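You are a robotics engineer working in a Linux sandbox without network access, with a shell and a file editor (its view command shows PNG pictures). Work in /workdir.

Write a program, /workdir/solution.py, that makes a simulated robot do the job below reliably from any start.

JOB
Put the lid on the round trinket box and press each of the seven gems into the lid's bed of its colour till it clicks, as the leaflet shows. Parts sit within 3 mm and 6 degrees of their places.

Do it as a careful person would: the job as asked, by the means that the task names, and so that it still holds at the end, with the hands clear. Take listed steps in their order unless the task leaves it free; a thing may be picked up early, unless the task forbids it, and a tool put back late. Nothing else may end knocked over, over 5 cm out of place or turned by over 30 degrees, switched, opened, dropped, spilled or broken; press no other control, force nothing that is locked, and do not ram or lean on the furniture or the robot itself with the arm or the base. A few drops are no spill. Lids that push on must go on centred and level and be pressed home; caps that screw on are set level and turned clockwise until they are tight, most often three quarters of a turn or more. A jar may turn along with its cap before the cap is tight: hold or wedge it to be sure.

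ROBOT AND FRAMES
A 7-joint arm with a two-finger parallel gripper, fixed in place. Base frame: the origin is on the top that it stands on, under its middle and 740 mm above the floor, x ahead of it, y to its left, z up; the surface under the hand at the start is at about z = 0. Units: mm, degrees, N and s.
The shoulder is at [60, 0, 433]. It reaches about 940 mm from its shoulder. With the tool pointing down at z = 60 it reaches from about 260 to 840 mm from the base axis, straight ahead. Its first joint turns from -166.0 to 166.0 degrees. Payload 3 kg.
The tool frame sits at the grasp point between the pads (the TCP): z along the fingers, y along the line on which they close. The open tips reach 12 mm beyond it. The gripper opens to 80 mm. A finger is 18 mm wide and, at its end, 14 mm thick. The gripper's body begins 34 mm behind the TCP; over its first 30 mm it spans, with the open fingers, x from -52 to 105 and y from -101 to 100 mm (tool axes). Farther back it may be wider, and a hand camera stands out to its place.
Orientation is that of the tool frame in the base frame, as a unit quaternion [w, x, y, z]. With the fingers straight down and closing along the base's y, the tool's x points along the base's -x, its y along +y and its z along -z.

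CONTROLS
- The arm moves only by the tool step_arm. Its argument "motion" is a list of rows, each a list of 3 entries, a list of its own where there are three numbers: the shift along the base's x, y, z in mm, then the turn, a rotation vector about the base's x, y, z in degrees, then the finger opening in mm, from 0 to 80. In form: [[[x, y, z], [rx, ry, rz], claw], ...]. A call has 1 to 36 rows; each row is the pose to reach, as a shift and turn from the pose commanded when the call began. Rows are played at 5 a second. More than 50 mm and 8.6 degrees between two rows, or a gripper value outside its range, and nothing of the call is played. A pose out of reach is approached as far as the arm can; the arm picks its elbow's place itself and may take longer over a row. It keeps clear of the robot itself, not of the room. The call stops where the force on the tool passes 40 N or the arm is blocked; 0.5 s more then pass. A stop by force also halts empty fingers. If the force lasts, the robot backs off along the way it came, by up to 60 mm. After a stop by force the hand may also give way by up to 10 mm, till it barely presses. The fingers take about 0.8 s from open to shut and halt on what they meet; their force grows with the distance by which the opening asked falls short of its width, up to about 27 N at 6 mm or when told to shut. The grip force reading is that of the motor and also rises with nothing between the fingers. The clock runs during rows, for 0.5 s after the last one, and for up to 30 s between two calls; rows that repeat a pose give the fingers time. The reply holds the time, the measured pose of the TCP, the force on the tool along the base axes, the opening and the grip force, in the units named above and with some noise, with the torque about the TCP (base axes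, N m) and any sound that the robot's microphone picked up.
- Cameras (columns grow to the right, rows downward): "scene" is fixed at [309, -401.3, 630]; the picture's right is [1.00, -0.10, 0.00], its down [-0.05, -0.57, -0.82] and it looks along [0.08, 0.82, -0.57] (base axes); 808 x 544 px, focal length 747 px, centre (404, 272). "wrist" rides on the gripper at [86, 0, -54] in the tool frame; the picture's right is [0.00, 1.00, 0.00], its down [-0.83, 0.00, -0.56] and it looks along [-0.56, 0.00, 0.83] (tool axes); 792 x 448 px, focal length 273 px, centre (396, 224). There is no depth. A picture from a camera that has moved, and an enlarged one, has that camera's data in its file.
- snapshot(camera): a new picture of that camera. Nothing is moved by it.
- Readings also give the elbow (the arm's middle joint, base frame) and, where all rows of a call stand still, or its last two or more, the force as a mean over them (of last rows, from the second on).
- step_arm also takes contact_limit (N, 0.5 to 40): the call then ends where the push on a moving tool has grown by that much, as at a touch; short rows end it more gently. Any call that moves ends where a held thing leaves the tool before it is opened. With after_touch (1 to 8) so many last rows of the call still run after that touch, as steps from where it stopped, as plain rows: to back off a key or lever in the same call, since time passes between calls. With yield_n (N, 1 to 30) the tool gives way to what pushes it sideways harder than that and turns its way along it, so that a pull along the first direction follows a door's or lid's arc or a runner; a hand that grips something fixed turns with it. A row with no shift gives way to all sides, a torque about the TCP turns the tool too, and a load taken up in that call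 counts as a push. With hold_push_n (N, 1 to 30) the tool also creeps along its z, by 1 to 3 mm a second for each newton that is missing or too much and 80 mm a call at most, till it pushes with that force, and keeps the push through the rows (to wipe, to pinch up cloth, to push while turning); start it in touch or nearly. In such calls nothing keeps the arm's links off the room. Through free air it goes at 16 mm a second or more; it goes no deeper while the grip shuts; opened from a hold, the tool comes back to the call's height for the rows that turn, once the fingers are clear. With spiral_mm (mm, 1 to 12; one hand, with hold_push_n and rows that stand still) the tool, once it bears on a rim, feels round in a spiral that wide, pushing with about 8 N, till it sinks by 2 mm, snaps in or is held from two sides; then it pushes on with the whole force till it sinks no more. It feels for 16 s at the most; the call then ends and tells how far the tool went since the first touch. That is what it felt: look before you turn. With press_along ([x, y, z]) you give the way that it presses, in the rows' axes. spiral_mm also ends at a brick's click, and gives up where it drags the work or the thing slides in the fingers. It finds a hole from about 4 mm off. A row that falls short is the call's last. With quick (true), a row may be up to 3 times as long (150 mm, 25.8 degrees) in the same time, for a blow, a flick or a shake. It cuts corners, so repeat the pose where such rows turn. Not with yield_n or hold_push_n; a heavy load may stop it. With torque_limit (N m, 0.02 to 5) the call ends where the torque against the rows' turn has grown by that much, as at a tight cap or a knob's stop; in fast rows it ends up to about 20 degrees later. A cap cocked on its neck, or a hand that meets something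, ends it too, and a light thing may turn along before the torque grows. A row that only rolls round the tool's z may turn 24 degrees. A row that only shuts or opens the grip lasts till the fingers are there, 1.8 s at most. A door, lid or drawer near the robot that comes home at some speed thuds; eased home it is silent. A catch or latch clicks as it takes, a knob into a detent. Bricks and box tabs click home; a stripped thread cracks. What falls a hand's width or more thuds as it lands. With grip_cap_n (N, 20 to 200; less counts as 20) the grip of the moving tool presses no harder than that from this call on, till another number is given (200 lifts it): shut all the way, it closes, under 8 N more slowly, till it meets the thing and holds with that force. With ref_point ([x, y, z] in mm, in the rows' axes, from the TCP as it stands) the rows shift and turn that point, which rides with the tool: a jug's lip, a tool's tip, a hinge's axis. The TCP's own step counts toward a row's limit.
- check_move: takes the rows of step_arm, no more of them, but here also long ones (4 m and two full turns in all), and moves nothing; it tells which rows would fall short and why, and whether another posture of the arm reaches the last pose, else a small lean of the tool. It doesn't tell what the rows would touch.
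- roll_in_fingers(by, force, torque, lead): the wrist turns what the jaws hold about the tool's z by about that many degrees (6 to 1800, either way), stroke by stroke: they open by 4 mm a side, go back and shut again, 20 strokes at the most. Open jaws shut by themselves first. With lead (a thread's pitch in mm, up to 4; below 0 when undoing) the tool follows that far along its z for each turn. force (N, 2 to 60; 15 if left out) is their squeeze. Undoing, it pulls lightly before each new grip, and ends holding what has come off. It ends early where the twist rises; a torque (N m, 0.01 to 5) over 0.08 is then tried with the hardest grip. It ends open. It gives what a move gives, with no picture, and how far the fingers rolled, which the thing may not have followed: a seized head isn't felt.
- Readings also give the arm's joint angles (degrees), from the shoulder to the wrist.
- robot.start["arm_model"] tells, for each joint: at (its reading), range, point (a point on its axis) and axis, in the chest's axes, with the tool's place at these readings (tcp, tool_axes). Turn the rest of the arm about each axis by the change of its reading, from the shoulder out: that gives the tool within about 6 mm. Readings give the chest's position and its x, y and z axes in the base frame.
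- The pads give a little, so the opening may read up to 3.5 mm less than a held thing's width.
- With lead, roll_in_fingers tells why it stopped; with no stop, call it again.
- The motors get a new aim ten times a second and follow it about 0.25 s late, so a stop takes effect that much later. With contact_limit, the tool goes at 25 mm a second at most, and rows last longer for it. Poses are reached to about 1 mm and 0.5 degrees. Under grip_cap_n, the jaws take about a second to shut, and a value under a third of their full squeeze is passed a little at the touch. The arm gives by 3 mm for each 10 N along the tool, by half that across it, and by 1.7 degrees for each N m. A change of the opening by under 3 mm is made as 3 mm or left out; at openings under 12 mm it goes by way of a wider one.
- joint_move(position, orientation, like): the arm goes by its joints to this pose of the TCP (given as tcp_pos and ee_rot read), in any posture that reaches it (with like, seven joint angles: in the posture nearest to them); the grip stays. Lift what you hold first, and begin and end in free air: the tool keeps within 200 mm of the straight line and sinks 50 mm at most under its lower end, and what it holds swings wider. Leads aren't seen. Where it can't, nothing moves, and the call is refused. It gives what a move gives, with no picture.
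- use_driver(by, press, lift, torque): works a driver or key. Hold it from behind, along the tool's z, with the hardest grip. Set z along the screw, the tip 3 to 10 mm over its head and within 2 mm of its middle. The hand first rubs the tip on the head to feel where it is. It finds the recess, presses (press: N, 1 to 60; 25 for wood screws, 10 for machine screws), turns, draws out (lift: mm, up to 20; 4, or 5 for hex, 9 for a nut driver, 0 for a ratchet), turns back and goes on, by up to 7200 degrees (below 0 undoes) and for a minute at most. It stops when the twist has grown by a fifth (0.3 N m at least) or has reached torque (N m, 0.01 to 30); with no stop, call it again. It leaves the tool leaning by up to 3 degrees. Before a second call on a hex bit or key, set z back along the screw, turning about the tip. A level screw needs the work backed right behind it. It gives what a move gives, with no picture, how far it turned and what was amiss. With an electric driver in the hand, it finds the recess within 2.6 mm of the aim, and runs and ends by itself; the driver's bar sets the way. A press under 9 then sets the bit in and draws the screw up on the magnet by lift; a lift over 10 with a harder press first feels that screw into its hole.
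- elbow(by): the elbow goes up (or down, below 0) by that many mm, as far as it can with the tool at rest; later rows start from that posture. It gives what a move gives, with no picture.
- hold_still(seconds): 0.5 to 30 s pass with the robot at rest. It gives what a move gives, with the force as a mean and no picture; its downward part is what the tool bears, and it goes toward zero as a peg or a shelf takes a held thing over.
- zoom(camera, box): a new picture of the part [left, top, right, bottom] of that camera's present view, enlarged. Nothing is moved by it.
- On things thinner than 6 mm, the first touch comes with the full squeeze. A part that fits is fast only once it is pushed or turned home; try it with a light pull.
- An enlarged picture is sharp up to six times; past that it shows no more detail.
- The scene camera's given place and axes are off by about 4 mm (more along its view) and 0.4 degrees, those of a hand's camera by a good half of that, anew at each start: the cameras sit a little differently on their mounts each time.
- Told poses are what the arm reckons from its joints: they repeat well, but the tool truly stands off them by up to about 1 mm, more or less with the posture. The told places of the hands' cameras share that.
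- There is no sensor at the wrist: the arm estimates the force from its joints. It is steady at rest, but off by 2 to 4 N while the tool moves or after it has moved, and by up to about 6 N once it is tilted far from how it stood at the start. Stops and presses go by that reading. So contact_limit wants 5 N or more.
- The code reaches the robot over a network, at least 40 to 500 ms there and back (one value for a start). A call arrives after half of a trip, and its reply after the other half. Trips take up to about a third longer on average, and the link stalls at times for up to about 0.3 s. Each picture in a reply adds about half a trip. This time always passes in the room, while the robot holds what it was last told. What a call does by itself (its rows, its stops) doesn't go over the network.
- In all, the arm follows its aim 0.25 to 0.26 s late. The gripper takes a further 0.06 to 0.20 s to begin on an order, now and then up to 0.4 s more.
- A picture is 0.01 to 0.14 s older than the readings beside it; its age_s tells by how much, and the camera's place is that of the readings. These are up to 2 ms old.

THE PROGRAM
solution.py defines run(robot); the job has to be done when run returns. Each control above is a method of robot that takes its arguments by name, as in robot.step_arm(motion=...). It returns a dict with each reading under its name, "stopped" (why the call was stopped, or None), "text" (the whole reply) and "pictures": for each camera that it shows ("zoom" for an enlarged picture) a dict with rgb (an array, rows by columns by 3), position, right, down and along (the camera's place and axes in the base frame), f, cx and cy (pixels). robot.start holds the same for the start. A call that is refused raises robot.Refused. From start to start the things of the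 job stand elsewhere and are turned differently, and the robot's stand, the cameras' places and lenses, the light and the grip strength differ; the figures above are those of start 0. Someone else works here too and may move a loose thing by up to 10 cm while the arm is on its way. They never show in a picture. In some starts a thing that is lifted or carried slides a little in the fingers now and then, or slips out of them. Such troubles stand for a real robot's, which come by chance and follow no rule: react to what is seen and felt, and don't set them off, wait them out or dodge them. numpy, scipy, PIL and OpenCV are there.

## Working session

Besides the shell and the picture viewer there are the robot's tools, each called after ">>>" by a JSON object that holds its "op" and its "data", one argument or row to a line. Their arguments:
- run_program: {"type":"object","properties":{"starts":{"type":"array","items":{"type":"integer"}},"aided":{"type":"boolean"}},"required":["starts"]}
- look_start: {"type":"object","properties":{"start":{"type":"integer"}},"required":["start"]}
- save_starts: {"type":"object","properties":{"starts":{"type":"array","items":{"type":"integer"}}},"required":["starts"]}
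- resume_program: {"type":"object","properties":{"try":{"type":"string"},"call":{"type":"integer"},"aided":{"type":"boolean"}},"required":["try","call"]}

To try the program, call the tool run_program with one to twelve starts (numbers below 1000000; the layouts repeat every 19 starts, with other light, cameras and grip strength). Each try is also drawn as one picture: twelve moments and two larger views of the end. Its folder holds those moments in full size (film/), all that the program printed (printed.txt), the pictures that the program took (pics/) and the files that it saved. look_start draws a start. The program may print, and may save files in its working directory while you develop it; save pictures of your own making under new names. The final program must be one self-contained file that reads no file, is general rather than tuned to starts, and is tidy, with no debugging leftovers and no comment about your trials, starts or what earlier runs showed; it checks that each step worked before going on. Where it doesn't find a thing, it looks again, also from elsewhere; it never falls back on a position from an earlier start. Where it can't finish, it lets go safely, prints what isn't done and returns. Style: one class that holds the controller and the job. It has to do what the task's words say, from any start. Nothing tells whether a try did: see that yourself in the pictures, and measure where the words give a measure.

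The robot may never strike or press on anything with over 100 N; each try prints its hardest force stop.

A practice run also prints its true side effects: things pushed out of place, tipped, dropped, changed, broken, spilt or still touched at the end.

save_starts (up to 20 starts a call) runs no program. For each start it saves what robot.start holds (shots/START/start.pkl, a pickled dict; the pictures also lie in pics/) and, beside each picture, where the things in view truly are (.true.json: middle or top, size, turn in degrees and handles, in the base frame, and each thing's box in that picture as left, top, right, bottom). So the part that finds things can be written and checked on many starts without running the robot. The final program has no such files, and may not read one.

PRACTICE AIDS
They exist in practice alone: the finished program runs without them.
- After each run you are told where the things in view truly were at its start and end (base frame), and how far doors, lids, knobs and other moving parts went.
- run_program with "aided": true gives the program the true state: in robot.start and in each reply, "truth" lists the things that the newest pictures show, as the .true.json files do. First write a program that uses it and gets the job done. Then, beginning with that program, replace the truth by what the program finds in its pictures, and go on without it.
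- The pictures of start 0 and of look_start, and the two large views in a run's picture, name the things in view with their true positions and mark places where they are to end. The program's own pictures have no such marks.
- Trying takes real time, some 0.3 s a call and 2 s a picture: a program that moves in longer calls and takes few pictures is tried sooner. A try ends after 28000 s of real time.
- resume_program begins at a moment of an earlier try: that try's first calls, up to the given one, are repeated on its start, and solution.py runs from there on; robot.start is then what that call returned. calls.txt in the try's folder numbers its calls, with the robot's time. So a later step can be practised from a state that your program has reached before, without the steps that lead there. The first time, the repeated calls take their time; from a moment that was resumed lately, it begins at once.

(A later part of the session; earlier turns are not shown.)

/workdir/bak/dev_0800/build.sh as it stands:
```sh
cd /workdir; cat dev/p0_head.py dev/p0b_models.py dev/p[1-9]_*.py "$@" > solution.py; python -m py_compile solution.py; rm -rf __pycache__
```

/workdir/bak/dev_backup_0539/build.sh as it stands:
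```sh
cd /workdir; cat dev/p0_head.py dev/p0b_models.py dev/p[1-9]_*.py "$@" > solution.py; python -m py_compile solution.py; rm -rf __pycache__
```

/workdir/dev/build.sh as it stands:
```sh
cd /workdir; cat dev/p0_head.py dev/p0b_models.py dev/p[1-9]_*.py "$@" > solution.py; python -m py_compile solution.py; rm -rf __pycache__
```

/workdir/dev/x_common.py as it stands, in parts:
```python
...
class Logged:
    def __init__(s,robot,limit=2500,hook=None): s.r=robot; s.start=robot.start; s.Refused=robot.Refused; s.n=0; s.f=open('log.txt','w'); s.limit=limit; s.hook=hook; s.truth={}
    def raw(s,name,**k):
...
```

>>> {"op": "run_program", "data": {
  "starts": [114,115,116,117,118,119,120,121,122,123,124,125]
}}

```text
start 114: the program ran to its end; ended at 3855 s after 1518 calls; force stops 1, the hardest at 40 N; side effects: none; picture: runs/031_start114/film.png
truly, at the start (base frame, mm): round trinket box middle [364.0, 350.0, 25.0], turned 45.0 degrees; trinket box lid middle [208.0, 197.0, 26.0], turned 50.0 degrees; red teardrop gem middle [375.0, 476.0, 9.0], turned 2.0 degrees; orange teardrop gem middle [554.0, 481.0, 14.0], turned 164.0 degrees; yellow teardrop gem middle [527.0, 528.0, 14.0], turned 165.0 degrees; green teardrop gem middle [440.0, 456.0, 14.0], turned 138.0 degrees; blue teardrop gem middle [543.0, 419.0, 14.0], turned -180.0 degrees; purple teardrop gem middle [386.0, 528.0, 8.0], turned 45.0 degrees; round pink gem middle [468.0, 612.0, 9.0], turned 42.0 degrees; jewelled box leaflet middle [149.0, 505.0, 133.0], turned 38.0 degrees; lid board middle [208.0, 197.0, 3.0], turned 50.0 degrees; gem board middle [491.0, 491.0, 3.0], turned 45.0 degrees
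truly, at the end (base frame, mm): round trinket box middle [365.0, 350.0, 25.0], turned 45.0 degrees; trinket box lid middle [366.0, 350.0, 63.0], turned 44.0 degrees; red teardrop gem middle [336.0, 381.0, 64.0], turned 44.0 degrees; orange teardrop gem middle [377.0, 392.0, 64.0], turned 43.0 degrees; yellow teardrop gem middle [408.0, 359.0, 64.0], turned 44.0 degrees; green teardrop gem middle [395.0, 320.0, 64.0], turned 43.0 degrees; blue teardrop gem middle [355.0, 308.0, 64.0], turned 43.0 degrees; purple teardrop gem middle [323.0, 341.0, 64.0], turned 44.0 degrees; round pink gem middle [366.0, 350.0, 86.0], turned 100.0 degrees; jewelled box leaflet middle [149.0, 505.0, 133.0], turned 38.0 degrees; gem board middle [492.0, 491.0, 3.0], turned 45.0 degrees; lid board middle [208.0, 197.0, 3.0], turned 50.0 degrees
The lid is on and all seven gems are in their beds.

start 115: the program ran to its end; ended at 553 s after 275 calls; force stops 0; side effects: none; picture: runs/031_start115/film.png
truly, at the start (base frame, mm): round trinket box middle [190.0, -455.0, 25.0], turned -90.0 degrees; trinket box lid middle [208.0, -245.0, 26.0], turned -72.0 degrees; red teardrop gem middle [136.0, -716.0, 14.0], turned -109.0 degrees; orange teardrop gem middle [201.0, -594.0, 14.0], turned -30.0 degrees; yellow teardrop gem middle [239.0, -687.0, 14.0], turned 158.0 degrees; green teardrop gem middle [200.0, -642.0, 14.0], turned -42.0 degrees; blue teardrop gem middle [310.0, -589.0, 8.0], turned -50.0 degrees; purple teardrop gem middle [136.0, -605.0, 14.0], turned 10.0 degrees; round pink gem middle [255.0, -741.0, 9.0], turned 170.0 degrees; gem board middle [200.0, -645.0, 3.0], turned -90.0 degrees; jewelled box leaflet middle [436.0, -442.0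, 133.0], turned -91.0 degrees; lid board middle [208.0, -245.0, 3.0], turned -72.0 degrees
truly, at the end (base frame, mm): round trinket box middle [190.0, -456.0, 25.0], turned -90.0 degrees; trinket box lid middle [190.0, -455.0, 63.0], turned -90.0 degrees; red teardrop gem middle [232.0, -455.0, 64.0], turned -90.0 degrees; orange teardrop gem middle [213.0, -492.0, 64.0], turned -91.0 degrees; yellow teardrop gem middle [167.0, -492.0, 64.0], turned -90.0 degrees; green teardrop gem middle [148.0, -455.0, 64.0], turned -90.0 degrees; blue teardrop gem middle [167.0, -418.0, 64.0], turned -89.0 degrees; purple teardrop gem middle [212.0, -418.0, 64.0], turned -91.0 degrees; round pink gem middle [190.0, -455.0, 86.0], turned -48.0 degrees; jewelled box leaflet middle [436.0, -442.0, 133.0], turned -91.0 degrees; gem board middle [200.0, -645.0, 3.0], turned -90.0 degrees; lid board middle [208.0, -245.0, 3.0], turned -72.0 degrees
The lid is on and all seven gems are in their beds.

start 116: the program ran to its end; ended at 489 s after 231 calls; force stops 0; side effects: none; picture: runs/031_start116/film.png
truly, at the start (base frame, mm): round trinket box middle [190.0, -405.0, 25.0], turned -90.0 degrees; trinket box lid middle [192.0, -208.0, 26.0], turned -96.0 degrees; red teardrop gem middle [255.0, -595.0, 14.0], turned -90.0 degrees; orange teardrop gem middle [201.0, -544.0, 14.0], turned -30.0 degrees; yellow teardrop gem middle [184.0, -648.0, 14.0], turned 105.0 degrees; green teardrop gem middle [116.0, -551.0, 14.0], turned -156.0 degrees; blue teardrop gem middle [284.0, -508.0, 11.0], turned -163.0 degrees; purple teardrop gem middle [243.0, -662.0, 14.0], turned -17.0 degrees; round pink gem middle [118.0, -634.0, 14.0], turned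 41.0 degrees; jewelled box leaflet middle [482.0, -394.0, 133.0], turned -85.0 degrees; lid board middle [192.0, -208.0, 3.0], turned -96.0 degrees; gem board middle [200.0, -595.0, 3.0], turned -90.0 degrees
truly, at the end (base frame, mm): round trinket box middle [190.0, -406.0, 25.0], turned -90.0 degrees; trinket box lid middle [190.0, -405.0, 63.0], turned -90.0 degrees; red teardrop gem middle [232.0, -405.0, 64.0], turned -90.0 degrees; orange teardrop gem middle [213.0, -442.0, 64.0], turned -91.0 degrees; yellow teardrop gem middle [167.0, -442.0, 64.0], turned -91.0 degrees; green teardrop gem middle [148.0, -405.0, 64.0], turned -90.0 degrees; blue teardrop gem middle [167.0, -368.0, 64.0], turned -90.0 degrees; purple teardrop gem middle [213.0, -368.0, 64.0], turned -91.0 degrees; round pink gem middle [190.0, -405.0, 86.0], turned 39.0 degrees; jewelled box leaflet middle [482.0, -394.0, 133.0], turned -85.0 degrees; gem board middle [200.0, -595.0, 3.0], turned -90.0 degrees; lid board middle [192.0, -208.0, 3.0], turned -96.0 degrees
The lid is on and all seven gems are in their beds.

start 117: the program ran to its end; ended at 470 s after 223 calls; force stops 0; side effects: none; picture: runs/031_start117/film.png
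truly, at the start (base frame, mm): round trinket box middle [190.0, -455.0, 25.0], turned -90.0 degrees; trinket box lid middle [194.0, -230.0, 26.0], turned -96.0 degrees; red teardrop gem middle [282.0, -674.0, 14.0], turned 96.0 degrees; orange teardrop gem middle [215.0, -582.0, 14.0], turned -72.0 degrees; yellow teardrop gem middle [162.0, -597.0, 14.0], turned -165.0 degrees; green teardrop gem middle [260.0, -617.0, 14.0], turned -44.0 degrees; blue teardrop gem middle [125.0, -597.0, 14.0], turned 83.0 degrees; purple teardrop gem middle [135.0, -712.0, 14.0], turned 44.0 degrees; round pink gem middle [120.0, -671.0, 14.0], turned 170.0 degrees; jewelled box leaflet middle [459.0, -418.0, 133.0], turned -91.0 degrees; lid board middle [194.0, -230.0, 3.0], turned -96.0 degrees
truly, at the end (base frame, mm): round trinket box middle [190.0, -456.0, 25.0], turned -90.0 degrees; trinket box lid middle [190.0, -456.0, 63.0], turned -89.0 degrees; red teardrop gem middle [233.0, -455.0, 64.0], turned -89.0 degrees; orange teardrop gem middle [214.0, -493.0, 64.0], turned -90.0 degrees; yellow teardrop gem middle [168.0, -494.0, 64.0], turned -89.0 degrees; green teardrop gem middle [148.0, -457.0, 64.0], turned -90.0 degrees; blue teardrop gem middle [167.0, -419.0, 64.0], turned -90.0 degrees; purple teardrop gem middle [213.0, -418.0, 64.0], turned -89.0 degrees; round pink gem middle [190.0, -456.0, 86.0], turned 169.0 degrees; jewelled box leaflet middle [459.0, -418.0, 133.0], turned -91.0 degrees; gem board middle [200.0, -645.0, 3.0], turned -90.0 degrees; lid board middle [194.0, -230.0, 3.0], turned -96.0 degrees
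The lid is on and all seven gems are in their beds.

start 118: the program ran to its end; ended at 781 s after 393 calls; force stops 0; side effects: none; picture: runs/031_start118/film.png
truly, at the start (base frame, mm): round trinket box middle [178.0, -487.0, 25.0], turned -96.0 degrees; trinket box lid middle [144.0, -290.0, 26.0], turned -77.0 degrees; red teardrop gem middle [248.0, -632.0, 8.0], turned -157.0 degrees; orange teardrop gem middle [99.0, -782.0, 11.0], turned -111.0 degrees; yellow teardrop gem middle [105.0, -719.0, 14.0], turned 88.0 degrees; green teardrop gem middle [206.0, -645.0, 14.0], turned 90.0 degrees; blue teardrop gem middle [165.0, -760.0, 14.0], turned -116.0 degrees; purple teardrop gem middle [148.0, -601.0, 8.0], turned -155.0 degrees; round pink gem middle [94.0, -649.0, 14.0], turned 110.0 degrees; lid board middle [144.0, -290.0, 3.0], turned -77.0 degrees; jewelled box leaflet middle [432.0, -524.0, 133.0], turned -79.0 degrees; gem board middle [150.0, -695.0, 3.0], turned -90.0 degrees
truly, at the end (base frame, mm): round trinket box middle [178.0, -487.0, 25.0], turned -96.0 degrees; trinket box lid middle [178.0, -488.0, 63.0], turned -90.0 degrees; red teardrop gem middle [220.0, -488.0, 64.0], turned -90.0 degrees; orange teardrop gem middle [201.0, -525.0, 64.0], turned -90.0 degrees; yellow teardrop gem middle [155.0, -525.0, 64.0], turned -91.0 degrees; green teardrop gem middle [295.0, -426.0, 7.0], turned -112.0 degrees; blue teardrop gem middle [156.0, -450.0, 64.0], turned -89.0 degrees; purple teardrop gem middle [201.0, -451.0, 64.0], turned -91.0 degrees; round pink gem middle [178.0, -488.0, 86.0], turned 109.0 degrees; jewelled box leaflet middle [432.0, -524.0, 133.0], turned -79.0 degrees; gem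 board middle [150.0, -695.0, 3.0], turned -90.0 degrees; lid board middle [144.0, -290.0, 3.0], turned -77.0 degrees
Not done: the green gem is not in its bed.

start 119: the program ran to its end; ended at 483 s after 261 calls; force stops 1, the hardest at 40 N; side effects: none; picture: runs/031_start119/film.png
truly, at the start (base frame, mm): round trinket box middle [240.0, -405.0, 25.0], turned -90.0 degrees; trinket box lid middle [250.0, -151.0, 26.0], turned -101.0 degrees; red teardrop gem middle [300.0, -558.0, 14.0], turned -81.0 degrees; orange teardrop gem middle [322.0, -646.0, 14.0], turned 63.0 degrees; yellow teardrop gem middle [244.0, -685.0, 9.0], turned 19.0 degrees; green teardrop gem middle [206.0, -644.0, 14.0], turned 111.0 degrees; blue teardrop gem middle [164.0, -655.0, 14.0], turned -163.0 degrees; purple teardrop gem middle [339.0, -596.0, 14.0], turned -16.0 degrees; round pink gem middle [185.0, -574.0, 14.0], turned -147.0 degrees; gem board middle [250.0, -595.0, 3.0], turned -90.0 degrees; lid board middle [250.0, -151.0, 3.0], turned -101.0 degrees; jewelled box leaflet middle [507.0, -415.0, 133.0], turned -92.0 degrees
truly, at the end (base frame, mm): round trinket box middle [239.0, -405.0, 25.0], turned -91.0 degrees; trinket box lid middle [239.0, -404.0, 63.0], turned -90.0 degrees; red teardrop gem middle [281.0, -404.0, 64.0], turned -90.0 degrees; orange teardrop gem middle [262.0, -441.0, 64.0], turned -90.0 degrees; yellow teardrop gem middle [216.0, -441.0, 64.0], turned -92.0 degrees; green teardrop gem middle [197.0, -404.0, 64.0], turned -90.0 degrees; blue teardrop gem middle [216.0, -367.0, 64.0], turned -88.0 degrees; purple teardrop gem middle [262.0, -367.0, 64.0], turned -90.0 degrees; round pink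 gem middle [239.0, -404.0, 86.0], turned -146.0 degrees; jewelled box leaflet middle [507.0, -415.0, 133.0], turned -92.0 degrees; gem board middle [250.0, -595.0, 3.0], turned -90.0 degrees; lid board middle [250.0, -151.0, 3.0], turned -101.0 degrees
The lid is on and all seven gems are in their beds.

start 120: the program ran to its end; ended at 592 s after 289 calls; force stops 0; side effects: none; picture: runs/031_start120/film.png
truly, at the start (base frame, mm): round trinket box middle [505.0, 90.0, 25.0], turned 0.0 degrees; trinket box lid middle [303.0, 105.0, 26.0], turned -9.0 degrees; red teardrop gem middle [741.0, 9.0, 14.0], turned 51.0 degrees; orange teardrop gem middle [644.0, 100.0, 14.0], turned 60.0 degrees; yellow teardrop gem middle [767.0, 96.0, 14.0], turned -75.0 degrees; green teardrop gem middle [656.0, 196.0, 12.0], turned 158.0 degrees; blue teardrop gem middle [760.0, 143.0, 14.0], turned -50.0 degrees; purple teardrop gem middle [753.0, 211.0, 6.0], turned -11.0 degrees; round pink gem middle [606.0, 166.0, 10.0], turned -112.0 degrees; gem board middle [695.0, 100.0, 3.0], turned 0.0 degrees; jewelled box leaflet middle [461.0, 347.0, 133.0], turned -2.0 degrees; lid board middle [303.0, 105.0, 3.0], turned -9.0 degrees
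truly, at the end (base frame, mm): round trinket box middle [505.0, 88.0, 25.0], turned -1.0 degrees; trinket box lid middle [505.0, 89.0, 63.0], turned -1.0 degrees; red teardrop gem middle [506.0, 131.0, 64.0], turned -1.0 degrees; orange teardrop gem middle [543.0, 111.0, 64.0], turned -1.0 degrees; yellow teardrop gem middle [542.0, 65.0, 64.0], turned -3.0 degrees; green teardrop gem middle [504.0, 46.0, 64.0], turned -2.0 degrees; blue teardrop gem middle [467.0, 67.0, 64.0], turned -2.0 degrees; purple teardrop gem middle [468.0, 112.0, 64.0], turned -2.0 degrees; round pink gem middle [505.0, 89.0, 86.0], turned 92.0 degrees; jewelled box leaflet middle [461.0, 347.0, 133.0], turned -2.0 degrees; gem board middle [695.0, 100.0, 3.0], turned 0.0 degrees; lid board middle [303.0, 105.0, 3.0], turned -9.0 degrees
The lid is on and all seven gems are in their beds.

start 121: the program ran to its end; ended at 455 s after 254 calls; force stops 0; side effects: none; picture: runs/031_start121/film.png
truly, at the start (base frame, mm): round trinket box middle [90.0, -505.0, 25.0], turned -90.0 degrees; trinket box lid middle [87.0, -295.0, 26.0], turned -93.0 degrees; red teardrop gem middle [196.0, -683.0, 12.0], turned -103.0 degrees; orange teardrop gem middle [61.0, -656.0, 14.0], turned -133.0 degrees; yellow teardrop gem middle [112.0, -774.0, 14.0], turned -6.0 degrees; green teardrop gem middle [42.0, -733.0, 14.0], turned 131.0 degrees; blue teardrop gem middle [155.0, -644.0, 14.0], turned -79.0 degrees; purple teardrop gem middle [185.0, -765.0, 14.0], turned -44.0 degrees; round pink gem middle [1.0, -744.0, 8.0], turned 63.0 degrees; jewelled box leaflet middle [348.0, -509.0, 133.0], turned -94.0 degrees
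truly, at the end (base frame, mm): round trinket box middle [90.0, -506.0, 25.0], turned -90.0 degrees; trinket box lid middle [90.0, -505.0, 63.0], turned -88.0 degrees; red teardrop gem middle [132.0, -503.0, 64.0], turned -88.0 degrees; orange teardrop gem middle [114.0, -541.0, 64.0], turned -88.0 degrees; yellow teardrop gem middle [69.0, -543.0, 64.0], turned -88.0 degrees; green teardrop gem middle [48.0, -506.0, 64.0], turned -88.0 degrees; blue teardrop gem middle [66.0, -468.0, 64.0], turned -89.0 degrees; purple teardrop gem middle [112.0, -467.0, 64.0], turned -88.0 degrees; round pink gem middle [90.0, -505.0, 86.0], turned 65.0 degrees; gem board middle [100.0, -695.0, 3.0], turned -90.0 degrees; lid board middle [87.0, -295.0, 3.0], turned -93.0 degrees; jewelled box leaflet middle [348.0, -509.0, 133.0], turned -94.0 degrees
The lid is on and all seven gems are in their beds.

start 122: the program ran to its end; ended at 588 s after 275 calls; force stops 0; side effects: none; picture: runs/031_start122/film.png
truly, at the start (base frame, mm): round trinket box middle [360.0, -263.0, 25.0], turned -43.0 degrees; trinket box lid middle [202.0, -133.0, 26.0], turned -49.0 degrees; red teardrop gem middle [544.0, -376.0, 14.0], turned 0.0 degrees; orange teardrop gem middle [463.0, -413.0, 14.0], turned -37.0 degrees; yellow teardrop gem middle [485.0, -507.0, 14.0], turned 49.0 degrees; green teardrop gem middle [607.0, -396.0, 11.0], turned -24.0 degrees; blue teardrop gem middle [500.0, -403.0, 14.0], turned -45.0 degrees; purple teardrop gem middle [538.0, -438.0, 14.0], turned 165.0 degrees; round pink gem middle [426.0, -445.0, 14.0], turned -115.0 degrees; jewelled box leaflet middle [572.0, -133.0, 133.0], turned -52.0 degrees; gem board middle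 [491.0, -421.0, 3.0], turned -45.0 degrees; lid board middle [202.0, -133.0, 3.0], turned -49.0 degrees
truly, at the end (base frame, mm): round trinket box middle [360.0, -260.0, 25.0], turned -45.0 degrees; trinket box lid middle [361.0, -260.0, 63.0], turned -45.0 degrees; red teardrop gem middle [390.0, -230.0, 64.0], turned -45.0 degrees; orange teardrop gem middle [403.0, -270.0, 64.0], turned -45.0 degrees; yellow teardrop gem middle [371.0, -302.0, 64.0], turned -43.0 degrees; green teardrop gem middle [331.0, -290.0, 64.0], turned -46.0 degrees; blue teardrop gem middle [318.0, -250.0, 64.0], turned -44.0 degrees; purple teardrop gem middle [350.0, -217.0, 64.0], turned -45.0 degrees; round pink gem middle [361.0, -260.0, 86.0], turned -143.0 degrees; jewelled box leaflet middle [572.0, -133.0, 133.0], turned -52.0 degrees; gem board middle [491.0, -421.0, 3.0], turned -45.0 degrees; lid board middle [202.0, -133.0, 3.0], turned -49.0 degrees
The lid is on and all seven gems are in their beds.

start 123: the program ran to its end; ended at 598 s after 266 calls; force stops 0; side effects: none; picture: runs/031_start123/film.png
truly, at the start (base frame, mm): round trinket box middle [90.0, -405.0, 25.0], turned -90.0 degrees; trinket box lid middle [97.0, -215.0, 26.0], turned -92.0 degrees; red teardrop gem middle [-1.0, -600.0, 11.0], turned -92.0 degrees; orange teardrop gem middle [164.0, -670.0, 14.0], turned 139.0 degrees; yellow teardrop gem middle [150.0, -589.0, 14.0], turned -45.0 degrees; green teardrop gem middle [142.0, -531.0, 14.0], turned 8.0 degrees; blue teardrop gem middle [2.0, -563.0, 11.0], turned 19.0 degrees; purple teardrop gem middle [22.0, -699.0, 6.0], turned -133.0 degrees; round pink gem middle [78.0, -603.0, 14.0], turned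 37.0 degrees; gem board middle [100.0, -595.0, 3.0], turned -90.0 degrees; lid board middle [97.0, -215.0, 3.0], turned -92.0 degrees
truly, at the end (base frame, mm): round trinket box middle [90.0, -406.0, 25.0], turned -90.0 degrees; trinket box lid middle [89.0, -406.0, 63.0], turned -92.0 degrees; red teardrop gem middle [132.0, -408.0, 64.0], turned -94.0 degrees; orange teardrop gem middle [111.0, -444.0, 64.0], turned -92.0 degrees; yellow teardrop gem middle [65.0, -442.0, 64.0], turned -92.0 degrees; green teardrop gem middle [47.0, -404.0, 64.0], turned -93.0 degrees; blue teardrop gem middle [68.0, -368.0, 64.0], turned -93.0 degrees; purple teardrop gem middle [114.0, -370.0, 64.0], turned -94.0 degrees; round pink gem middle [89.0, -406.0, 86.0], turned 35.0 degrees; jewelled box leaflet middle [359.0, -396.0, 133.0], turned -89.0 degrees; gem board middle [100.0, -595.0, 3.0], turned -90.0 degrees; lid board middle [97.0, -215.0, 3.0], turned -92.0 degrees
The lid is on and all seven gems are in their beds.

start 124: the program ran to its end; ended at 517 s after 248 calls; force stops 0; side effects: none; picture: runs/031_start124/film.png
truly, at the start (base frame, mm): round trinket box middle [219.0, -381.0, 25.0], turned -92.0 degrees; trinket box lid middle [208.0, -200.0, 26.0], turned -89.0 degrees; red teardrop gem middle [148.0, -673.0, 14.0], turned -25.0 degrees; orange teardrop gem middle [91.0, -625.0, 9.0], turned -97.0 degrees; yellow teardrop gem middle [151.0, -552.0, 14.0], turned 120.0 degrees; green teardrop gem middle [282.0, -519.0, 14.0], turned 70.0 degrees; blue teardrop gem middle [150.0, -596.0, 14.0], turned 15.0 degrees; purple teardrop gem middle [228.0, -638.0, 14.0], turned -71.0 degrees; round pink gem middle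 [101.0, -554.0, 10.0], turned 89.0 degrees
truly, at the end (base frame, mm): round trinket box middle [220.0, -382.0, 25.0], turned -92.0 degrees; trinket box lid middle [220.0, -381.0, 63.0], turned -90.0 degrees; red teardrop gem middle [263.0, -381.0, 64.0], turned -90.0 degrees; orange teardrop gem middle [243.0, -418.0, 64.0], turned -90.0 degrees; yellow teardrop gem middle [198.0, -419.0, 64.0], turned -92.0 degrees; green teardrop gem middle [178.0, -382.0, 64.0], turned -90.0 degrees; blue teardrop gem middle [197.0, -344.0, 64.0], turned -90.0 degrees; purple teardrop gem middle [243.0, -344.0, 64.0], turned -90.0 degrees; round pink gem middle [220.0, -381.0, 86.0], turned 86.0 degrees; jewelled box leaflet middle [442.0, -370.0, 133.0], turned -93.0 degrees; gem board middle [200.0, -595.0, 3.0], turned -90.0 degrees; lid board middle [208.0, -200.0, 3.0], turned -89.0 degrees
The lid is on and all seven gems are in their beds.

start 125: the program ran to its end; ended at 563 s after 306 calls; force stops 0; side effects: none; picture: runs/031_start125/film.png
truly, at the start (base frame, mm): round trinket box middle [293.0, 421.0, 25.0], turned 45.0 degrees; trinket box lid middle [142.0, 284.0, 26.0], turned 34.0 degrees; red teardrop gem middle [482.0, 623.0, 12.0], turned -52.0 degrees; orange teardrop gem middle [413.0, 695.0, 8.0], turned 25.0 degrees; yellow teardrop gem middle [408.0, 510.0, 14.0], turned -142.0 degrees; green teardrop gem middle [415.0, 572.0, 14.0], turned 39.0 degrees; blue teardrop gem middle [291.0, 568.0, 8.0], turned 60.0 degrees; purple teardrop gem middle [545.0, 539.0, 8.0], turned 23.0 degrees; round pink gem middle [438.0, 492.0, 14.0], turned -15.0 degrees; jewelled box leaflet middle [89.0, 601.0, 133.0],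 turned 51.0 degrees; lid board middle [142.0, 284.0, 3.0], turned 34.0 degrees
truly, at the end (base frame, mm): round trinket box middle [294.0, 421.0, 25.0], turned 45.0 degrees; trinket box lid middle [295.0, 421.0, 63.0], turned 45.0 degrees; red teardrop gem middle [265.0, 451.0, 64.0], turned 44.0 degrees; orange teardrop gem middle [305.0, 463.0, 64.0], turned 45.0 degrees; yellow teardrop gem middle [337.0, 431.0, 64.0], turned 46.0 degrees; green teardrop gem middle [324.0, 391.0, 64.0], turned 45.0 degrees; blue teardrop gem middle [284.0, 378.0, 64.0], turned 43.0 degrees; purple teardrop gem middle [252.0, 411.0, 64.0], turned 45.0 degrees; round pink gem middle [295.0, 421.0, 86.0], turned -11.0 degrees; gem board middle [421.0, 562.0, 3.0], turned 45.0 degrees; lid board middle [142.0, 284.0, 3.0], turned 34.0 degrees; jewelled box leaflet middle [89.0, 601.0, 133.0], turned 51.0 degrees
The lid is on and all seven gems are in their beds.
```

View /workdir/runs/031_start118/film.png

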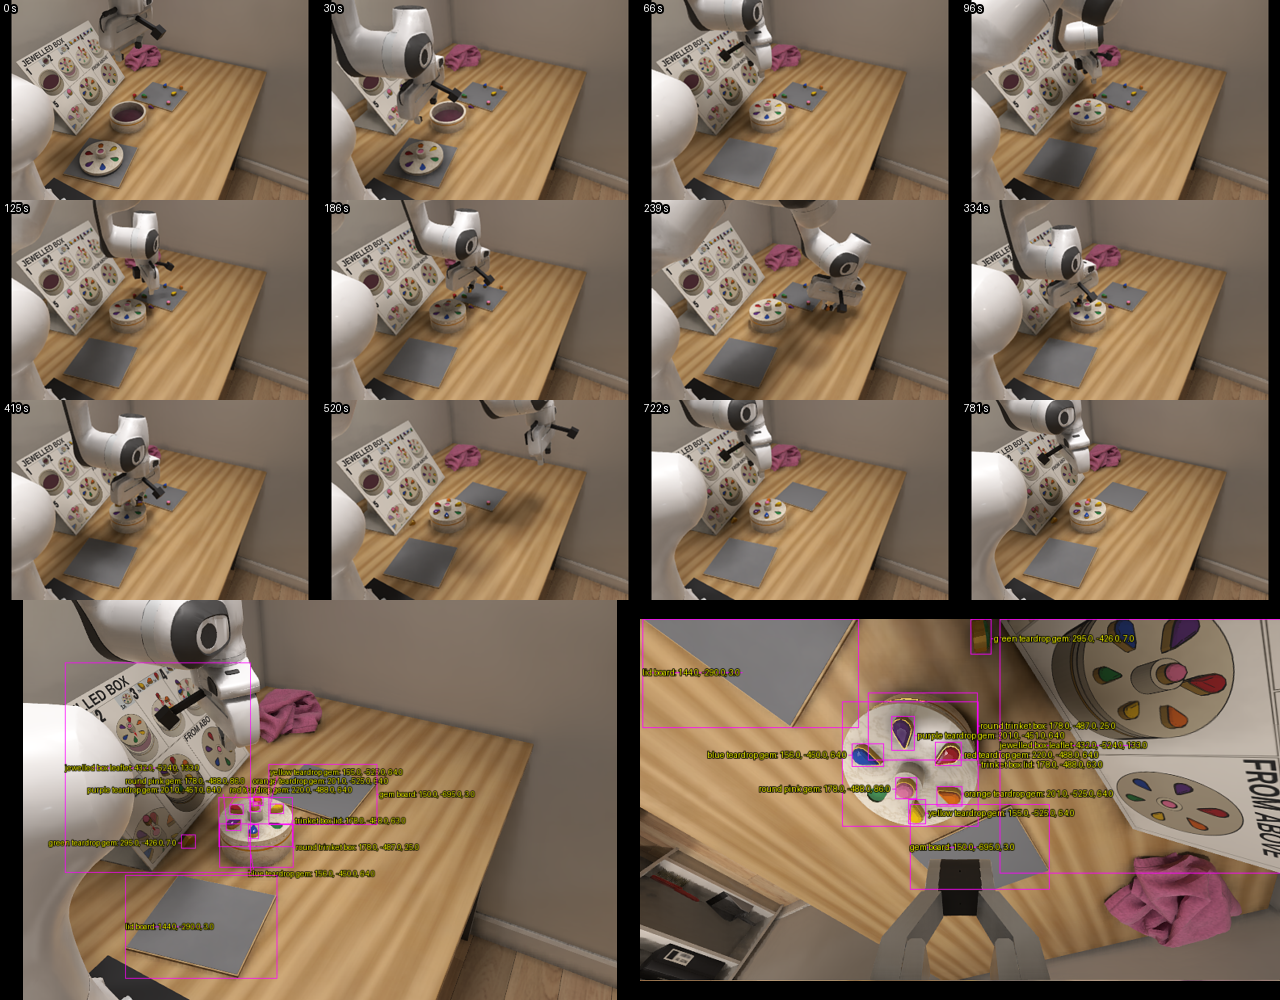

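```bash
cd /workdir; cp solution.py bak/final_v1.py; ls runs/031_start118; head -5 runs/031_start118/calls.txt | cut -c1-300; grep -n "left the" runs/031_start118/calls.txt runs/031_start114/calls.txt | cut -c1-200 | head -30
```

```text
calls.txt
film
film.png
pics
printed.txt
solution.py
1 1.4 s step_arm
2 3.5 s step_arm
3 3.5 s snapshot
4 8.4 s step_arm
5 10.2 s step_arm
```

```bash
cd /workdir; sed -i 's/limit=2500/limit=1500/' dev/x_common.py; sh dev/build.sh dev/x_common.py; awk '{print $4}' runs/031_start114/calls.txt | sort | uniq -c; tail -130 runs/031_start118/calls.txt | awk '{printf "%s:%s:%s ", $1,$2,substr($4,1,4)}'
```

```text
    101 elbow
      2 snapshot
    959 step_arm
    456 zoom
264:498.6:zoom 265:500.5:step 266:500.5:zoom 267:504.6:step 268:504.7:zoom 269:508.4:step 270:509.7:elbo 271:509.8:zoom 272:512.7:step 273:512.8:zoom 274:516.3:step 275:516.3:zoom 276:520.4:step 277:520.5:zoom 278:523.3:step 279:523.4:zoom 280:527.4:step 281:527.5:zoom 282:529.8:step 283:529.9:zoom 284:533.2:step 285:533.3:zoom 286:538.2:step 287:540.2:step 288:540.3:zoom 289:542.5:step 290:542.6:zoom 291:544.8:step 292:544.9:zoom 293:547.7:step 294:547.8:zoom 295:552.7:step 296:554.7:step 297:554.8:zoom 298:559.7:step 299:559.8:zoom 300:562.1:step 301:562.2:zoom 302:566.2:step 303:566.3:zoom 304:570.2:step 305:570.3:zoom 306:573.8:step 307:573.9:zoom 308:578.8:step 309:580.0:step 310:581.6:elbo 311:581.7:zoom 312:585.3:step 313:594.5:step 314:595.9:step 315:598.7:step 316:601.0:step 317:602.6:step 318:606.3:step 319:607.7:elbo 320:607.8:zoom 321:611.3:step 322:611.4:zoom 323:616.3:step 324:617.5:step 325:617.6:zoom 326:621.4:step 327:630.3:step 328:631.7:step 329:634.7:step 330:637.1:step 331:638.7:step 332:642.4:step 333:642.5:zoom 334:646.0:step 335:646.1:zoom 336:651.0:step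 337:652.2:step 338:652.3:zoom 339:656.3:step 340:667.6:step 341:667.8:zoom 342:669.2:step 343:671.4:step 344:672.8:step 345:674.4:step 346:678.0:step 347:678.1:zoom 348:678.3:zoom 349:680.2:step 350:682.7:step 351:684.9:step 352:685.9:step 353:688.1:step 354:689.7:step 355:692.1:step 356:693.4:elbo 357:693.4:zoom 358:698.3:step 359:699.7:step 360:699.8:zoom 361:701.5:step 362:701.6:zoom 363:705.3:step 364:705.4:zoom 365:708.4:step 366:708.5:zoom 367:712.6:step 368:722.2:step 369:722.2:zoom 370:727.1:step 371:728.5:step 372:728.6:zoom 373:730.4:step 374:730.5:zoom 375:734.1:step 376:734.2:zoom 377:737.3:step 378:737.4:zoom 379:741.4:step 380:751.3:step 381:752.5:elbo 382:752.6:zoom 383:757.5:step 384:758.9:step 385:759.0:zoom 386:760.7:step 387:760.8:zoom 388:764.5:step 389:764.6:zoom 390:767.6:step 391:767.7:zoom 392:772.0:step 393:781.2:step 
```

>>> {"op": "run_program", "data": {
  "starts": [118,114],
  "aided": true
}}

```text
start 118: the program ran to its end; ended at 610 s after 320 calls; force stops 0; side effects: none; picture: runs/032_start118/film.png
truly, at the start (base frame, mm): round trinket box middle [178.0, -487.0, 25.0], turned -96.0 degrees; trinket box lid middle [144.0, -290.0, 26.0], turned -77.0 degrees; red teardrop gem middle [248.0, -632.0, 8.0], turned -157.0 degrees; orange teardrop gem middle [99.0, -782.0, 11.0], turned -111.0 degrees; yellow teardrop gem middle [105.0, -719.0, 14.0], turned 88.0 degrees; green teardrop gem middle [206.0, -645.0, 14.0], turned 90.0 degrees; blue teardrop gem middle [165.0, -760.0, 14.0], turned -116.0 degrees; purple teardrop gem middle [148.0, -601.0, 8.0], turned -155.0 degrees; round pink gem middle [94.0, -649.0, 14.0], turned 110.0 degrees; lid board middle [144.0, -290.0, 3.0], turned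 -77.0 degrees; jewelled box leaflet middle [432.0, -524.0, 133.0], turned -79.0 degrees; gem board middle [150.0, -695.0, 3.0], turned -90.0 degrees
truly, at the end (base frame, mm): round trinket box middle [178.0, -487.0, 25.0], turned -96.0 degrees; trinket box lid middle [178.0, -487.0, 63.0], turned -89.0 degrees; red teardrop gem middle [220.0, -487.0, 64.0], turned -90.0 degrees; orange teardrop gem middle [201.0, -524.0, 64.0], turned -91.0 degrees; yellow teardrop gem middle [156.0, -525.0, 64.0], turned -91.0 degrees; green teardrop gem middle [136.0, -488.0, 64.0], turned -90.0 degrees; blue teardrop gem middle [155.0, -450.0, 64.0], turned -91.0 degrees; purple teardrop gem middle [201.0, -450.0, 64.0], turned -90.0 degrees; round pink gem middle [178.0, -487.0, 86.0], turned 110.0 degrees; jewelled box leaflet middle [432.0, -524.0, 133.0], turned -79.0 degrees; gem board middle [150.0, -695.0, 3.0], turned -90.0 degrees; lid board middle [144.0, -290.0, 3.0], turned -77.0 degrees
The lid is on and all seven gems are in their beds.

start 114: the program ran to its end; ended at 1502 s after 610 calls; force stops 0; side effects: jewel pink is still touched; picture: runs/032_start114/film.png
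truly, at the start (base frame, mm): round trinket box middle [364.0, 350.0, 25.0], turned 45.0 degrees; trinket box lid middle [208.0, 197.0, 26.0], turned 50.0 degrees; red teardrop gem middle [375.0, 476.0, 9.0], turned 2.0 degrees; orange teardrop gem middle [554.0, 481.0, 14.0], turned 164.0 degrees; yellow teardrop gem middle [527.0, 528.0, 14.0], turned 165.0 degrees; green teardrop gem middle [440.0, 456.0, 14.0], turned 138.0 degrees; blue teardrop gem middle [543.0, 419.0, 14.0], turned -180.0 degrees; purple teardrop gem middle [386.0, 528.0, 8.0], turned 45.0 degrees; round pink gem middle [468.0, 612.0, 9.0], turned 42.0 degrees; jewelled box leaflet middle [149.0, 505.0, 133.0], turned 38.0 degrees; lid board middle [208.0, 197.0, 3.0], turned 50.0 degrees; gem board middle [491.0, 491.0, 3.0], turned 45.0 degrees
truly, at the end (base frame, mm): round trinket box middle [365.0, 350.0, 25.0], turned 45.0 degrees; trinket box lid middle [365.0, 350.0, 63.0], turned 45.0 degrees; red teardrop gem middle [270.0, 432.0, 8.0], turned 54.0 degrees; orange teardrop gem middle [375.0, 393.0, 64.0], turned 44.0 degrees; yellow teardrop gem middle [408.0, 360.0, 64.0], turned 46.0 degrees; green teardrop gem middle [395.0, 320.0, 64.0], turned 44.0 degrees; blue teardrop gem middle [355.0, 308.0, 64.0], turned 45.0 degrees; purple teardrop gem middle [323.0, 340.0, 64.0], turned 45.0 degrees; round pink gem middle [536.0, 240.0, 8.0], turned 70.0 degrees; gem board middle [493.0, 490.0, 3.0], turned 46.0 degrees; lid board middle [208.0, 197.0, 3.0], turned 50.0 degrees
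EXC KeyError('too long') [('run', 1586), ('work', 1583), ('attempt', 1564), ('set_gem', 1519), ('carry_gem', 1500), ('put_down', 1410), ('feel', 377), ('move', 373)]
```

```bash
cd /workdir; grep -n "== red" runs/032_start114/notes.txt | head -1; awk '/== red/{f=1} f' runs/032_start114/notes.txt | cut -c1-190 | head -120
```

```text
38:[294 #147] == red [374.7 477.1   9.4] tilt 19 low 0.5 None | F [0, 1, 0] w 24.6  
[294 #147] == red [374.7 477.1   9.4] tilt 19 low 0.5 None | F [0, 1, 0] w 24.6  
[297 #148] stroke 6 [406. 472.  24.] [-30.   8.   0.] [ 51. -13.   2.] | F [0, 1, 0] w 0.0  
[309 #150] stroke down [0.  0.1 0.7] | F [0, 0, 1] w 0.0  
[326 #158] recognised red [362.6 482.6   7.7] tilt 1 low 0.1 0.9 7 3 [357. 482.   9.] purity 0.92 | F [0, 1, 1] w 79.6  
[326 #158] == red [362.6 482.6   7.7] tilt 0 low 0.2 None | F [0, 1, 1] w 79.6  
[331 #159] stroke 6 [392. 493.  21.] [-30.  -8.   0.] [19. -9. -5.] | F [0, 0, 1] w 0.0  
[345 #162] stroke down [0.5 0.2 0.2] | F [2, 1, 1] w 0.0  
[364 #171] recognised red [342.7 473.7   7.6] tilt 1 low -0.1 0.9 7 3 [345. 478.   8.] purity 0.93 | F [1, 1, 1] w 80.0  
[364 #171] == red [342.7 473.7   7.6] tilt 0 low 0.1 None | F [1, 1, 1] w 80.0  
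[368 #172] stroke 6 [375. 494.  21.] [-30.  -8.   0.] [33. -8.  8.] | F [1, 1, 1] w 0.0  
[382 #175] stroke down [ 0.3  0.  -0.4] | F [0, 0, 1] w 0.0  
[402 #184] recognised red [331.  466.    7.8] tilt 0 low 0.2 0.94 7 3 [325. 469.   8.] purity 0.94 | F [-2, 0, 2] w 80.0  
[402 #184] == red [331.  466.    7.8] tilt 0 low 0.3 None | F [-2, 0, 2] w 80.0  
[406 #185] stroke 6 [374. 477.  21.] [-31.   0.   0.] [ 33. -17.  17.] | F [-2, 0, 2] w 0.0  
[420 #188] stroke down [0.  0.1 0.6] | F [0, 0, 2] w 0.0  
[438 #196] recognised red [324.7 465.2   7.9] tilt 1 low 0.2 0.95 7 3 [314. 466.   8.] purity 0.92 | F [1, 1, 0] w 79.6  
[438 #196] == red [324.7 465.2   7.9] tilt 0 low 0.4 None | F [1, 1, 0] w 79.6  
[443 #197] stroke 0 [333. 468.  28.] [13. 13.  0.] [ 30. -12.   5.] | F [1, 1, 0] w 0.0  
[461 #200] stroke down [0.3 0.6 0.5] | F [0, -1, 2] w 0.0 stopped in row 13: the force on the tool changed b 
[478 #208] recognised pink [337.4 465.4   9. ] tilt 89 low 0.5 0.71 9 3 [338. 479.   8.] purity 0.76 | F [1, 1, 2] w 79.6  
[504 #222] recognised None [335.4 380.4  59.3] tilt 150 low 48.7 0.32 7 3 [335. 381.  67.] purity 1.0 | F [1, 0, 1] w 79.6  
[532 #235] recognised pink [467.1 612.    9.3] tilt 89 low 0.7 0.91 8 3 [466. 611.   9.] purity 0.66 | F [1, -2, 0] w 79.6  
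[573 #256] recognised False 0.0 1 1 [537. 773.   9.] purity False | F [0, 0, 1] w 79.6  
[575 #258] recognised False 0.0 1 1 [517. 773.   9.] purity False | F [1, -1, 1] w 79.6  
[577 #260] recognised False 0.0 1 1 [497. 773.   9.] purity False | F [1, 0, 0] w 79.6  
[587 #265] recognised None [475.4 768.   20.3] tilt 155 low 11.0 0.21 41 2 [473. 773.   9.] purity 1.0 | F [0, 2, 2] w 79.6  
[603 #272] recognised pink [440.9 755.6  11. ] tilt 73 low 1.0 0.18 41 3 [439. 755.   9.] purity 0.93 | F [1, 0, 0] w 79.6  
[614 #277] recognised None [454.9 763.5  17.9] tilt 128 low 5.3 0.2 41 2 [453. 773.   9.] purity 1.0 | F [0, 0, 1] w 79.6  
[614 #277] recognised False 0.0 1 0 [557. 773.   9.] purity False | F [0, 0, 1] w 79.6  
[629 #284] recognised pink [429.7 748.7   7.7] tilt 103 low -1.3 0.21 41 3 [425. 741.   9.] purity 0.96 | F [2, 0, 2] w 79.6  
[683 #309] recognised red [338.5 461.3   6.6] tilt 90 low -0.0 0.92 7 3 [339. 462.   9.] purity 0.83 | F [1, 1, 1] w 79.6  
[683 #309] == red [338.5 461.3   6.6] tilt 90 low 0.1 None | F [1, 1, 1] w 79.6  
[687 #310] stroke 6 [372. 449.  22.] [-22.  22.   0.] [ 35. -17.  17.] | F [1, 0, 1] w 0.0  
[700 #313] stroke down [0.1 0.3 0.2] | F [-1, 0, 0] w 0.0  
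[719 #321] recognised red [335.2 461.7   6.8] tilt 90 low 0.2 0.93 8 3 [327. 474.   7.] purity 0.8 | F [0, 2, 2] w 80.0  
[719 #321] == red [335.2 461.7   6.8] tilt 90 low 0.3 None | F [0, 2, 2] w 80.0  
[723 #322] stroke 6 [374. 450.  23.] [-30.   8.   0.] [ 34. -15.   2.] | F [0, 2, 2] w 0.0  
[736 #325] stroke down [-0.1 -0.2 -0.1] | F [-1, 0, 0] w 0.0  
[754 #333] recognised red [331.9 464.4   7.1] tilt 90 low 0.5 0.95 6 3 [318. 466.   7.] purity 0.76 | F [0, 0, 2] w 80.0  
[754 #333] == red [331.9 464.4   7.1] tilt 90 low 0.6 None | F [0, 0, 2] w 80.0  
[758 #334] stroke 6 [374. 461.  22.] [-31.   0.   0.] [ 33. -20.  14.] | F [0, 0, 2] w 0.0  
[771 #337] stroke down [-0.2 -0.9 -0.3] | F [1, -1, 2] w 0.0  
[790 #345] recognised red [328.6 467.2   7.2] tilt 90 low 0.6 0.96 7 3 [314. 464.   7.] purity 0.76 | F [1, -1, 0] w 80.0  
[790 #345] == red [328.6 467.2   7.2] tilt 90 low 0.7 None | F [1, -1, 0] w 80.0  
[794 #346] stroke 6 [368. 471.  23.] [-30.  -8.   0.] [ 48. -10.   6.] | F [1, -2, 0] w 0.0  
[807 #349] stroke down [-0.1  0.4 -0. ] | F [0, -1, 2] w 0.0  
[826 #358] recognised red [324.9 469.1   7.2] tilt 90 low 0.6 0.96 6 3 [312. 463.   7.] purity 0.73 | F [-1, -1, 1] w 80.0  
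[826 #358] == red [324.9 469.1   7.2] tilt 90 low 0.8 None | F [-1, -1, 1] w 80.0  
[830 #359] stroke 6 [363. 496.  22.] [-27. -15.   0.] [ 14. -20.  16.] | F [-1, -1, 1] w 0.0  
[843 #361] stroke down [-0.2  0.6 -0.4] | F [-1, 0, 2] w 0.0  
[861 #369] recognised red [322.4 467.    6.9] tilt 90 low 0.3 0.97 7 3 [309. 461.   7.] purity 0.82 | F [0, 1, 2] w 79.6  
[861 #369] == red [322.4 467.    6.9] tilt 90 low 0.4 None | F [0, 1, 2] w 79.6  
[865 #370] stroke 6 [360. 494.  22.] [-27. -15.   0.] [ 14. -20.  16.] | F [0, 0, 1] w 0.0  
[878 #372] stroke down [-0.7  0.1  0.6] | F [0, -1, -1] w 0.0  
[896 #380] recognised red [320.6 466.    7.2] tilt 90 low 0.5 0.96 7 3 [306. 459.   7.] purity 0.79 | F [0, 0, 2] w 80.0  
[896 #380] == red [320.6 466.    7.2] tilt 90 low 0.7 None | F [0, 0, 2] w 80.0  
[900 #381] stroke 0 [324. 467.  29.] [16.  9.  0.] [45. -6. 15.] | F [0, 0, 2] w 0.0  
[919 #384] stroke down [ 1.9  2.  -0.5] | F [0, 0, 0] w 0.0 stopped in row 14: the force on the tool changed b 
[936 #392] recognised False 0.0 1 3 [339. 478.   7.] purity False | F [0, 1, 1] w 80.0  
[964 #406] recognised red [318.2 463.7   7. ] tilt 90 low 0.3 0.93 6 3 [319. 464.   9.] purity 0.75 | F [0, 0, 1] w 80.0  
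[964 #406] == red [318.2 463.7   7. ] tilt 90 low 0.5 None | F [0, 0, 1] w 80.0  
[967 #407] stroke 0 [328. 468.  28.] [13. 13.  0.] [ 13. -20.  16.] | F [0, 0, 1] w 0.0  
[983 #409] stroke down [ 0.3  2.  -0.6] | F [-1, 0, 1] w 0.0 stopped in row 14: the force on the tool changed b 
[1001 #417] recognised False 0.0 1 3 [330. 477.   7.] purity False | F [0, 2, 2] w 80.0  
[1028 #430] recognised red [316.3 461.7   7.2] tilt 90 low 0.5 0.95 6 3 [316. 463.   9.] purity 0.73 | F [-1, 0, 1] w 80.0  
[1028 #430] == red [316.3 461.7   7.2] tilt 90 low 0.7 None | F [-1, 0, 1] w 80.0  
[1032 #431] stroke 0 [325. 471.  28.] [13. 13.  0.] [ 12. -20.  16.] | F [-1, 0, 1] w 0.0  
[1049 #433] stroke down [ 0.5  1.  -1.3] | F [-2, 0, 5] w 0.0  
[1069 #442] recognised False 0.0 1 3 [328. 473.   7.] purity False | F [0, -1, 0] w 80.0  
[1097 #456] recognised red [315.  459.7   7.1] tilt 90 low 0.5 0.95 6 3 [316. 459.   9.] purity 0.72 | F [0, 0, 1] w 80.0  
[1097 #456] == red [315.  459.7   7.1] tilt 90 low 0.6 None | F [0, 0, 1] w 80.0  
[1100 #457] stroke 0 [307. 454.  29.] [13. 13.  0.] [ 30.   2. -15.] | F [-1, 0, 0] w 0.0  
[1119 #460] stroke down [-0.5  0.6  0.3] | F [0, 1, 3] w 0.0 stopped in row 13: the force on the tool changed b 
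[1137 #468] recognised False 0.0 1 3 [327. 473.   7.] purity False | F [-1, 0, 1] w 80.0  
[1163 #481] recognised red [314.  457.7   7.1] tilt 90 low 0.5 0.94 6 3 [315. 457.   9.] purity 0.73 | F [-2, -1, 0] w 80.0  
[1163 #481] == red [314.  457.7   7.1] tilt 90 low 0.6 None | F [-2, -1, 0] w 80.0  
[1167 #482] stroke 0 [311. 464.  29.] [-16.  -9.   0.] [-2. -8. 10.] | F [-2, -1, 1] w 0.0  
[1183 #484] stroke down [0.8 1.5 0.3] | F [0, -1, 1] w 0.0 stopped in row 14: the force on the tool changed b 
[1202 #492] recognised red [305.  449.1   7.9] tilt 1 low 0.3 0.85 7 3 [301. 451.   7.] purity 0.89 | F [-1, 0, 1] w 80.0  
[1202 #492] == red [305.  449.1   7.9] tilt 0 low 0.4 None | F [-1, 0, 1] w 80.0  
[1206 #493] stroke 0 [305. 457.  28.] [-16.  -9.   0.] [13. -4. -2.] | F [-1, 0, 2] w 0.0  
[1221 #495] stroke down [ 0.8  1.2 -0.2] | F [1, -2, 2] w 0.0 stopped in row 14: the force on the tool changed b 
[1239 #503] recognised red [291.2 440.7   8.2] tilt 1 low 0.6 0.87 7 3 [290. 442.   8.] purity 0.9 | F [-2, -1, 2] w 80.0  
[1239 #503] == red [291.2 440.7   8.2] tilt 0 low 0.7 None | F [-2, -1, 2] w 80.0  
[1244 #504] stroke 0 [284. 442.  28.] [-16.  -9.   0.] [12. -4. -2.] | F [-2, -1, 1] w 0.0  
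[1259 #506] stroke down [ 0.4  0.8 -0.2] | F [0, 0, 2] w 0.0 stopped in row 13: the force on the tool changed b 
[1277 #514] recognised red [275.5 432.9   8. ] tilt 1 low 0.4 0.88 7 3 [277. 434.   8.] purity 0.91 | F [-1, -2, 0] w 80.0  
[1277 #514] == red [275.5 432.9   8. ] tilt 0 low 0.5 None | F [-1, -2, 0] w 80.0  
[1282 #515] stroke 0 [280. 429.  28.] [-13. -13.   0.] [12. -4. -2.] | F [-1, -2, 0] w 0.0  
[1297 #517] stroke down [0.5 0.2 0.5] | F [0, -1, 3] w 0.0 stopped in row 13: the force on the tool changed b 
[1317 #526] recognised red [264.2 421.9   7.6] tilt 1 low -0.0 0.87 7 3 [263. 420.   8.] purity 0.9 | F [-1, -1, 2] w 80.0  
[1317 #526] == red [264.2 421.9   7.6] tilt 0 low 0.1 None | F [-1, -1, 2] w 80.0  
[1321 #527] stroke 6 [238. 389.  21.] [22. 22.  0.] [ 26.   2. -15.] | F [-1, 0, 2] w 0.0  
[1334 #530] stroke down [ 0.2 -0.1  0. ] | F [1, -1, 2] w 0.0  
[1352 #538] recognised red [269.9 432.6   7.8] tilt 0 low 0.3 0.87 7 3 [277. 434.   8.] purity 0.94 | F [0, 0, 0] w 80.0  
[1352 #538] == purple [386.9 527.7   8. ] tilt 0 low 0.5 cost 281 room 1.3 width 22.0 sink 0.0 slant 7 roll 7 seats False | F [0, 0, 0] w 80.0  
[1361 #541] confirm_gem purple 0.66 [-0.  0.  0.] | F [0, 0, 1] w 30.8  
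[1367 #544] took [ 0.2 -0.5  0.4] | F [0, -1, 2] w 15.6  
[1369 #545] put_down [537. 240.   0.] [ 0. -6.] 5 300 1.0 tilt 1 | F [2, -2, 0] w 15.6  
[1376 #547] set -0.0 | F [0, 0, 4] w 15.6 stopped in row 10: the force on the tool changed b 
[1391 #555] recognised purple [536.1 241.3   7.8] tilt 1 low 0.3 0.8 7 3 [537. 240.   8.] purity 0.96 | F [0, 1, 1] w 80.0  
[1391 #555] == purple [536.1 241.3   7.8] tilt 0 low 0.3 cost 0 room 6.3 width 16.5 sink 0.0 slant 0 roll 0 seats True | F [0, 1, 1] w 80.0  
[1398 #557] confirm_gem purple 0.88 [0.1 0.1 0. ] | F [0, -1, 1] w 25.0  
[1403 #560] took [ 0.3 -0.   0.3] | F [0, -1, 2] w 15.2  
[1410 #563] confirm_lid 0.87 [-0.  -0.6 -0. ] [ 0.   0.  -0.3] | F [3, -1, 3] w 15.2  
[1410 #564] in hand 0.92 0.92 [-0.5  0.2 -0.4] [-0.2 -1.4 -0.3] | F [3, -1, 3] w 15.2  
[1414 #566] touch [-0.1  0.5  1.5] | F [0, 1, 2] w 15.2 stopped in row 8: the force on the tool changed by 
[1417 #567] push [-0.   0.2 -0.9] | F [-6, -3, 22] w 15.2  snap
[1422 #570] == blue [542.1 418.3  13.9] tilt 0 low 6.4 cost 8 room 6.4 width 16.5 sink 0.0 slant 0 roll 0 seats True | F [1, 0, 1] w 24.6  
[1425 #572] confirm_gem blue 0.87 [ 1.3 -0.9  0. ] | F [1, 1, 3] w 24.6  
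[1431 #575] took [0.3 0.2 0.4] | F [1, -1, 1] w 15.2  
[1439 #579] confirm_lid 0.81 [ 0.5  0.  -0. ] [ 0.  -0.   0.1] | F [2, -1, 2] w 15.2  
[1439 #580] in hand 0.88 0.88 [-0.5  0.1 -0.6] [ 0.2 -0.6  0.3] | F [2, -1, 2] w 15.2  
[1444 #582] touch [0.1 0.2 1.6] | F [1, -1, 2] w 15.2 stopped in row 8: the force on the tool changed by 
[1446 #583] push [ 0.2  0.2 -1.2] | F [-4, -6, 22] w 15.2  snap
[1452 #586] == green [439.4 456.3  13.9] tilt 0 low 6.4 cost 12 room 6.4 width 16.5 sink 0.0 slant 0 roll 0 seats True | F [-1, -1, -1] w 24.6  
[1459 #589] confirm_gem green 0.91 [ 1.7 -1.8  0. ] | F [0, 1, 1] w 24.6  
[1465 #592] took [-0.1  0.3 -0.2] | F [0, -1, 4] w 15.2  
[1471 #595] confirm_lid 0.71 [-0.2 -0.4 -0. ] [ 0.  -0.   0.5] | F [1, 2, 1] w 15.2  
[1471 #596] in hand 0.98 0.98 [-0.3  0.1 -0.3] [ 0.6 -0.1  0.3] | F [1, 2, 1] w 15.2  
```

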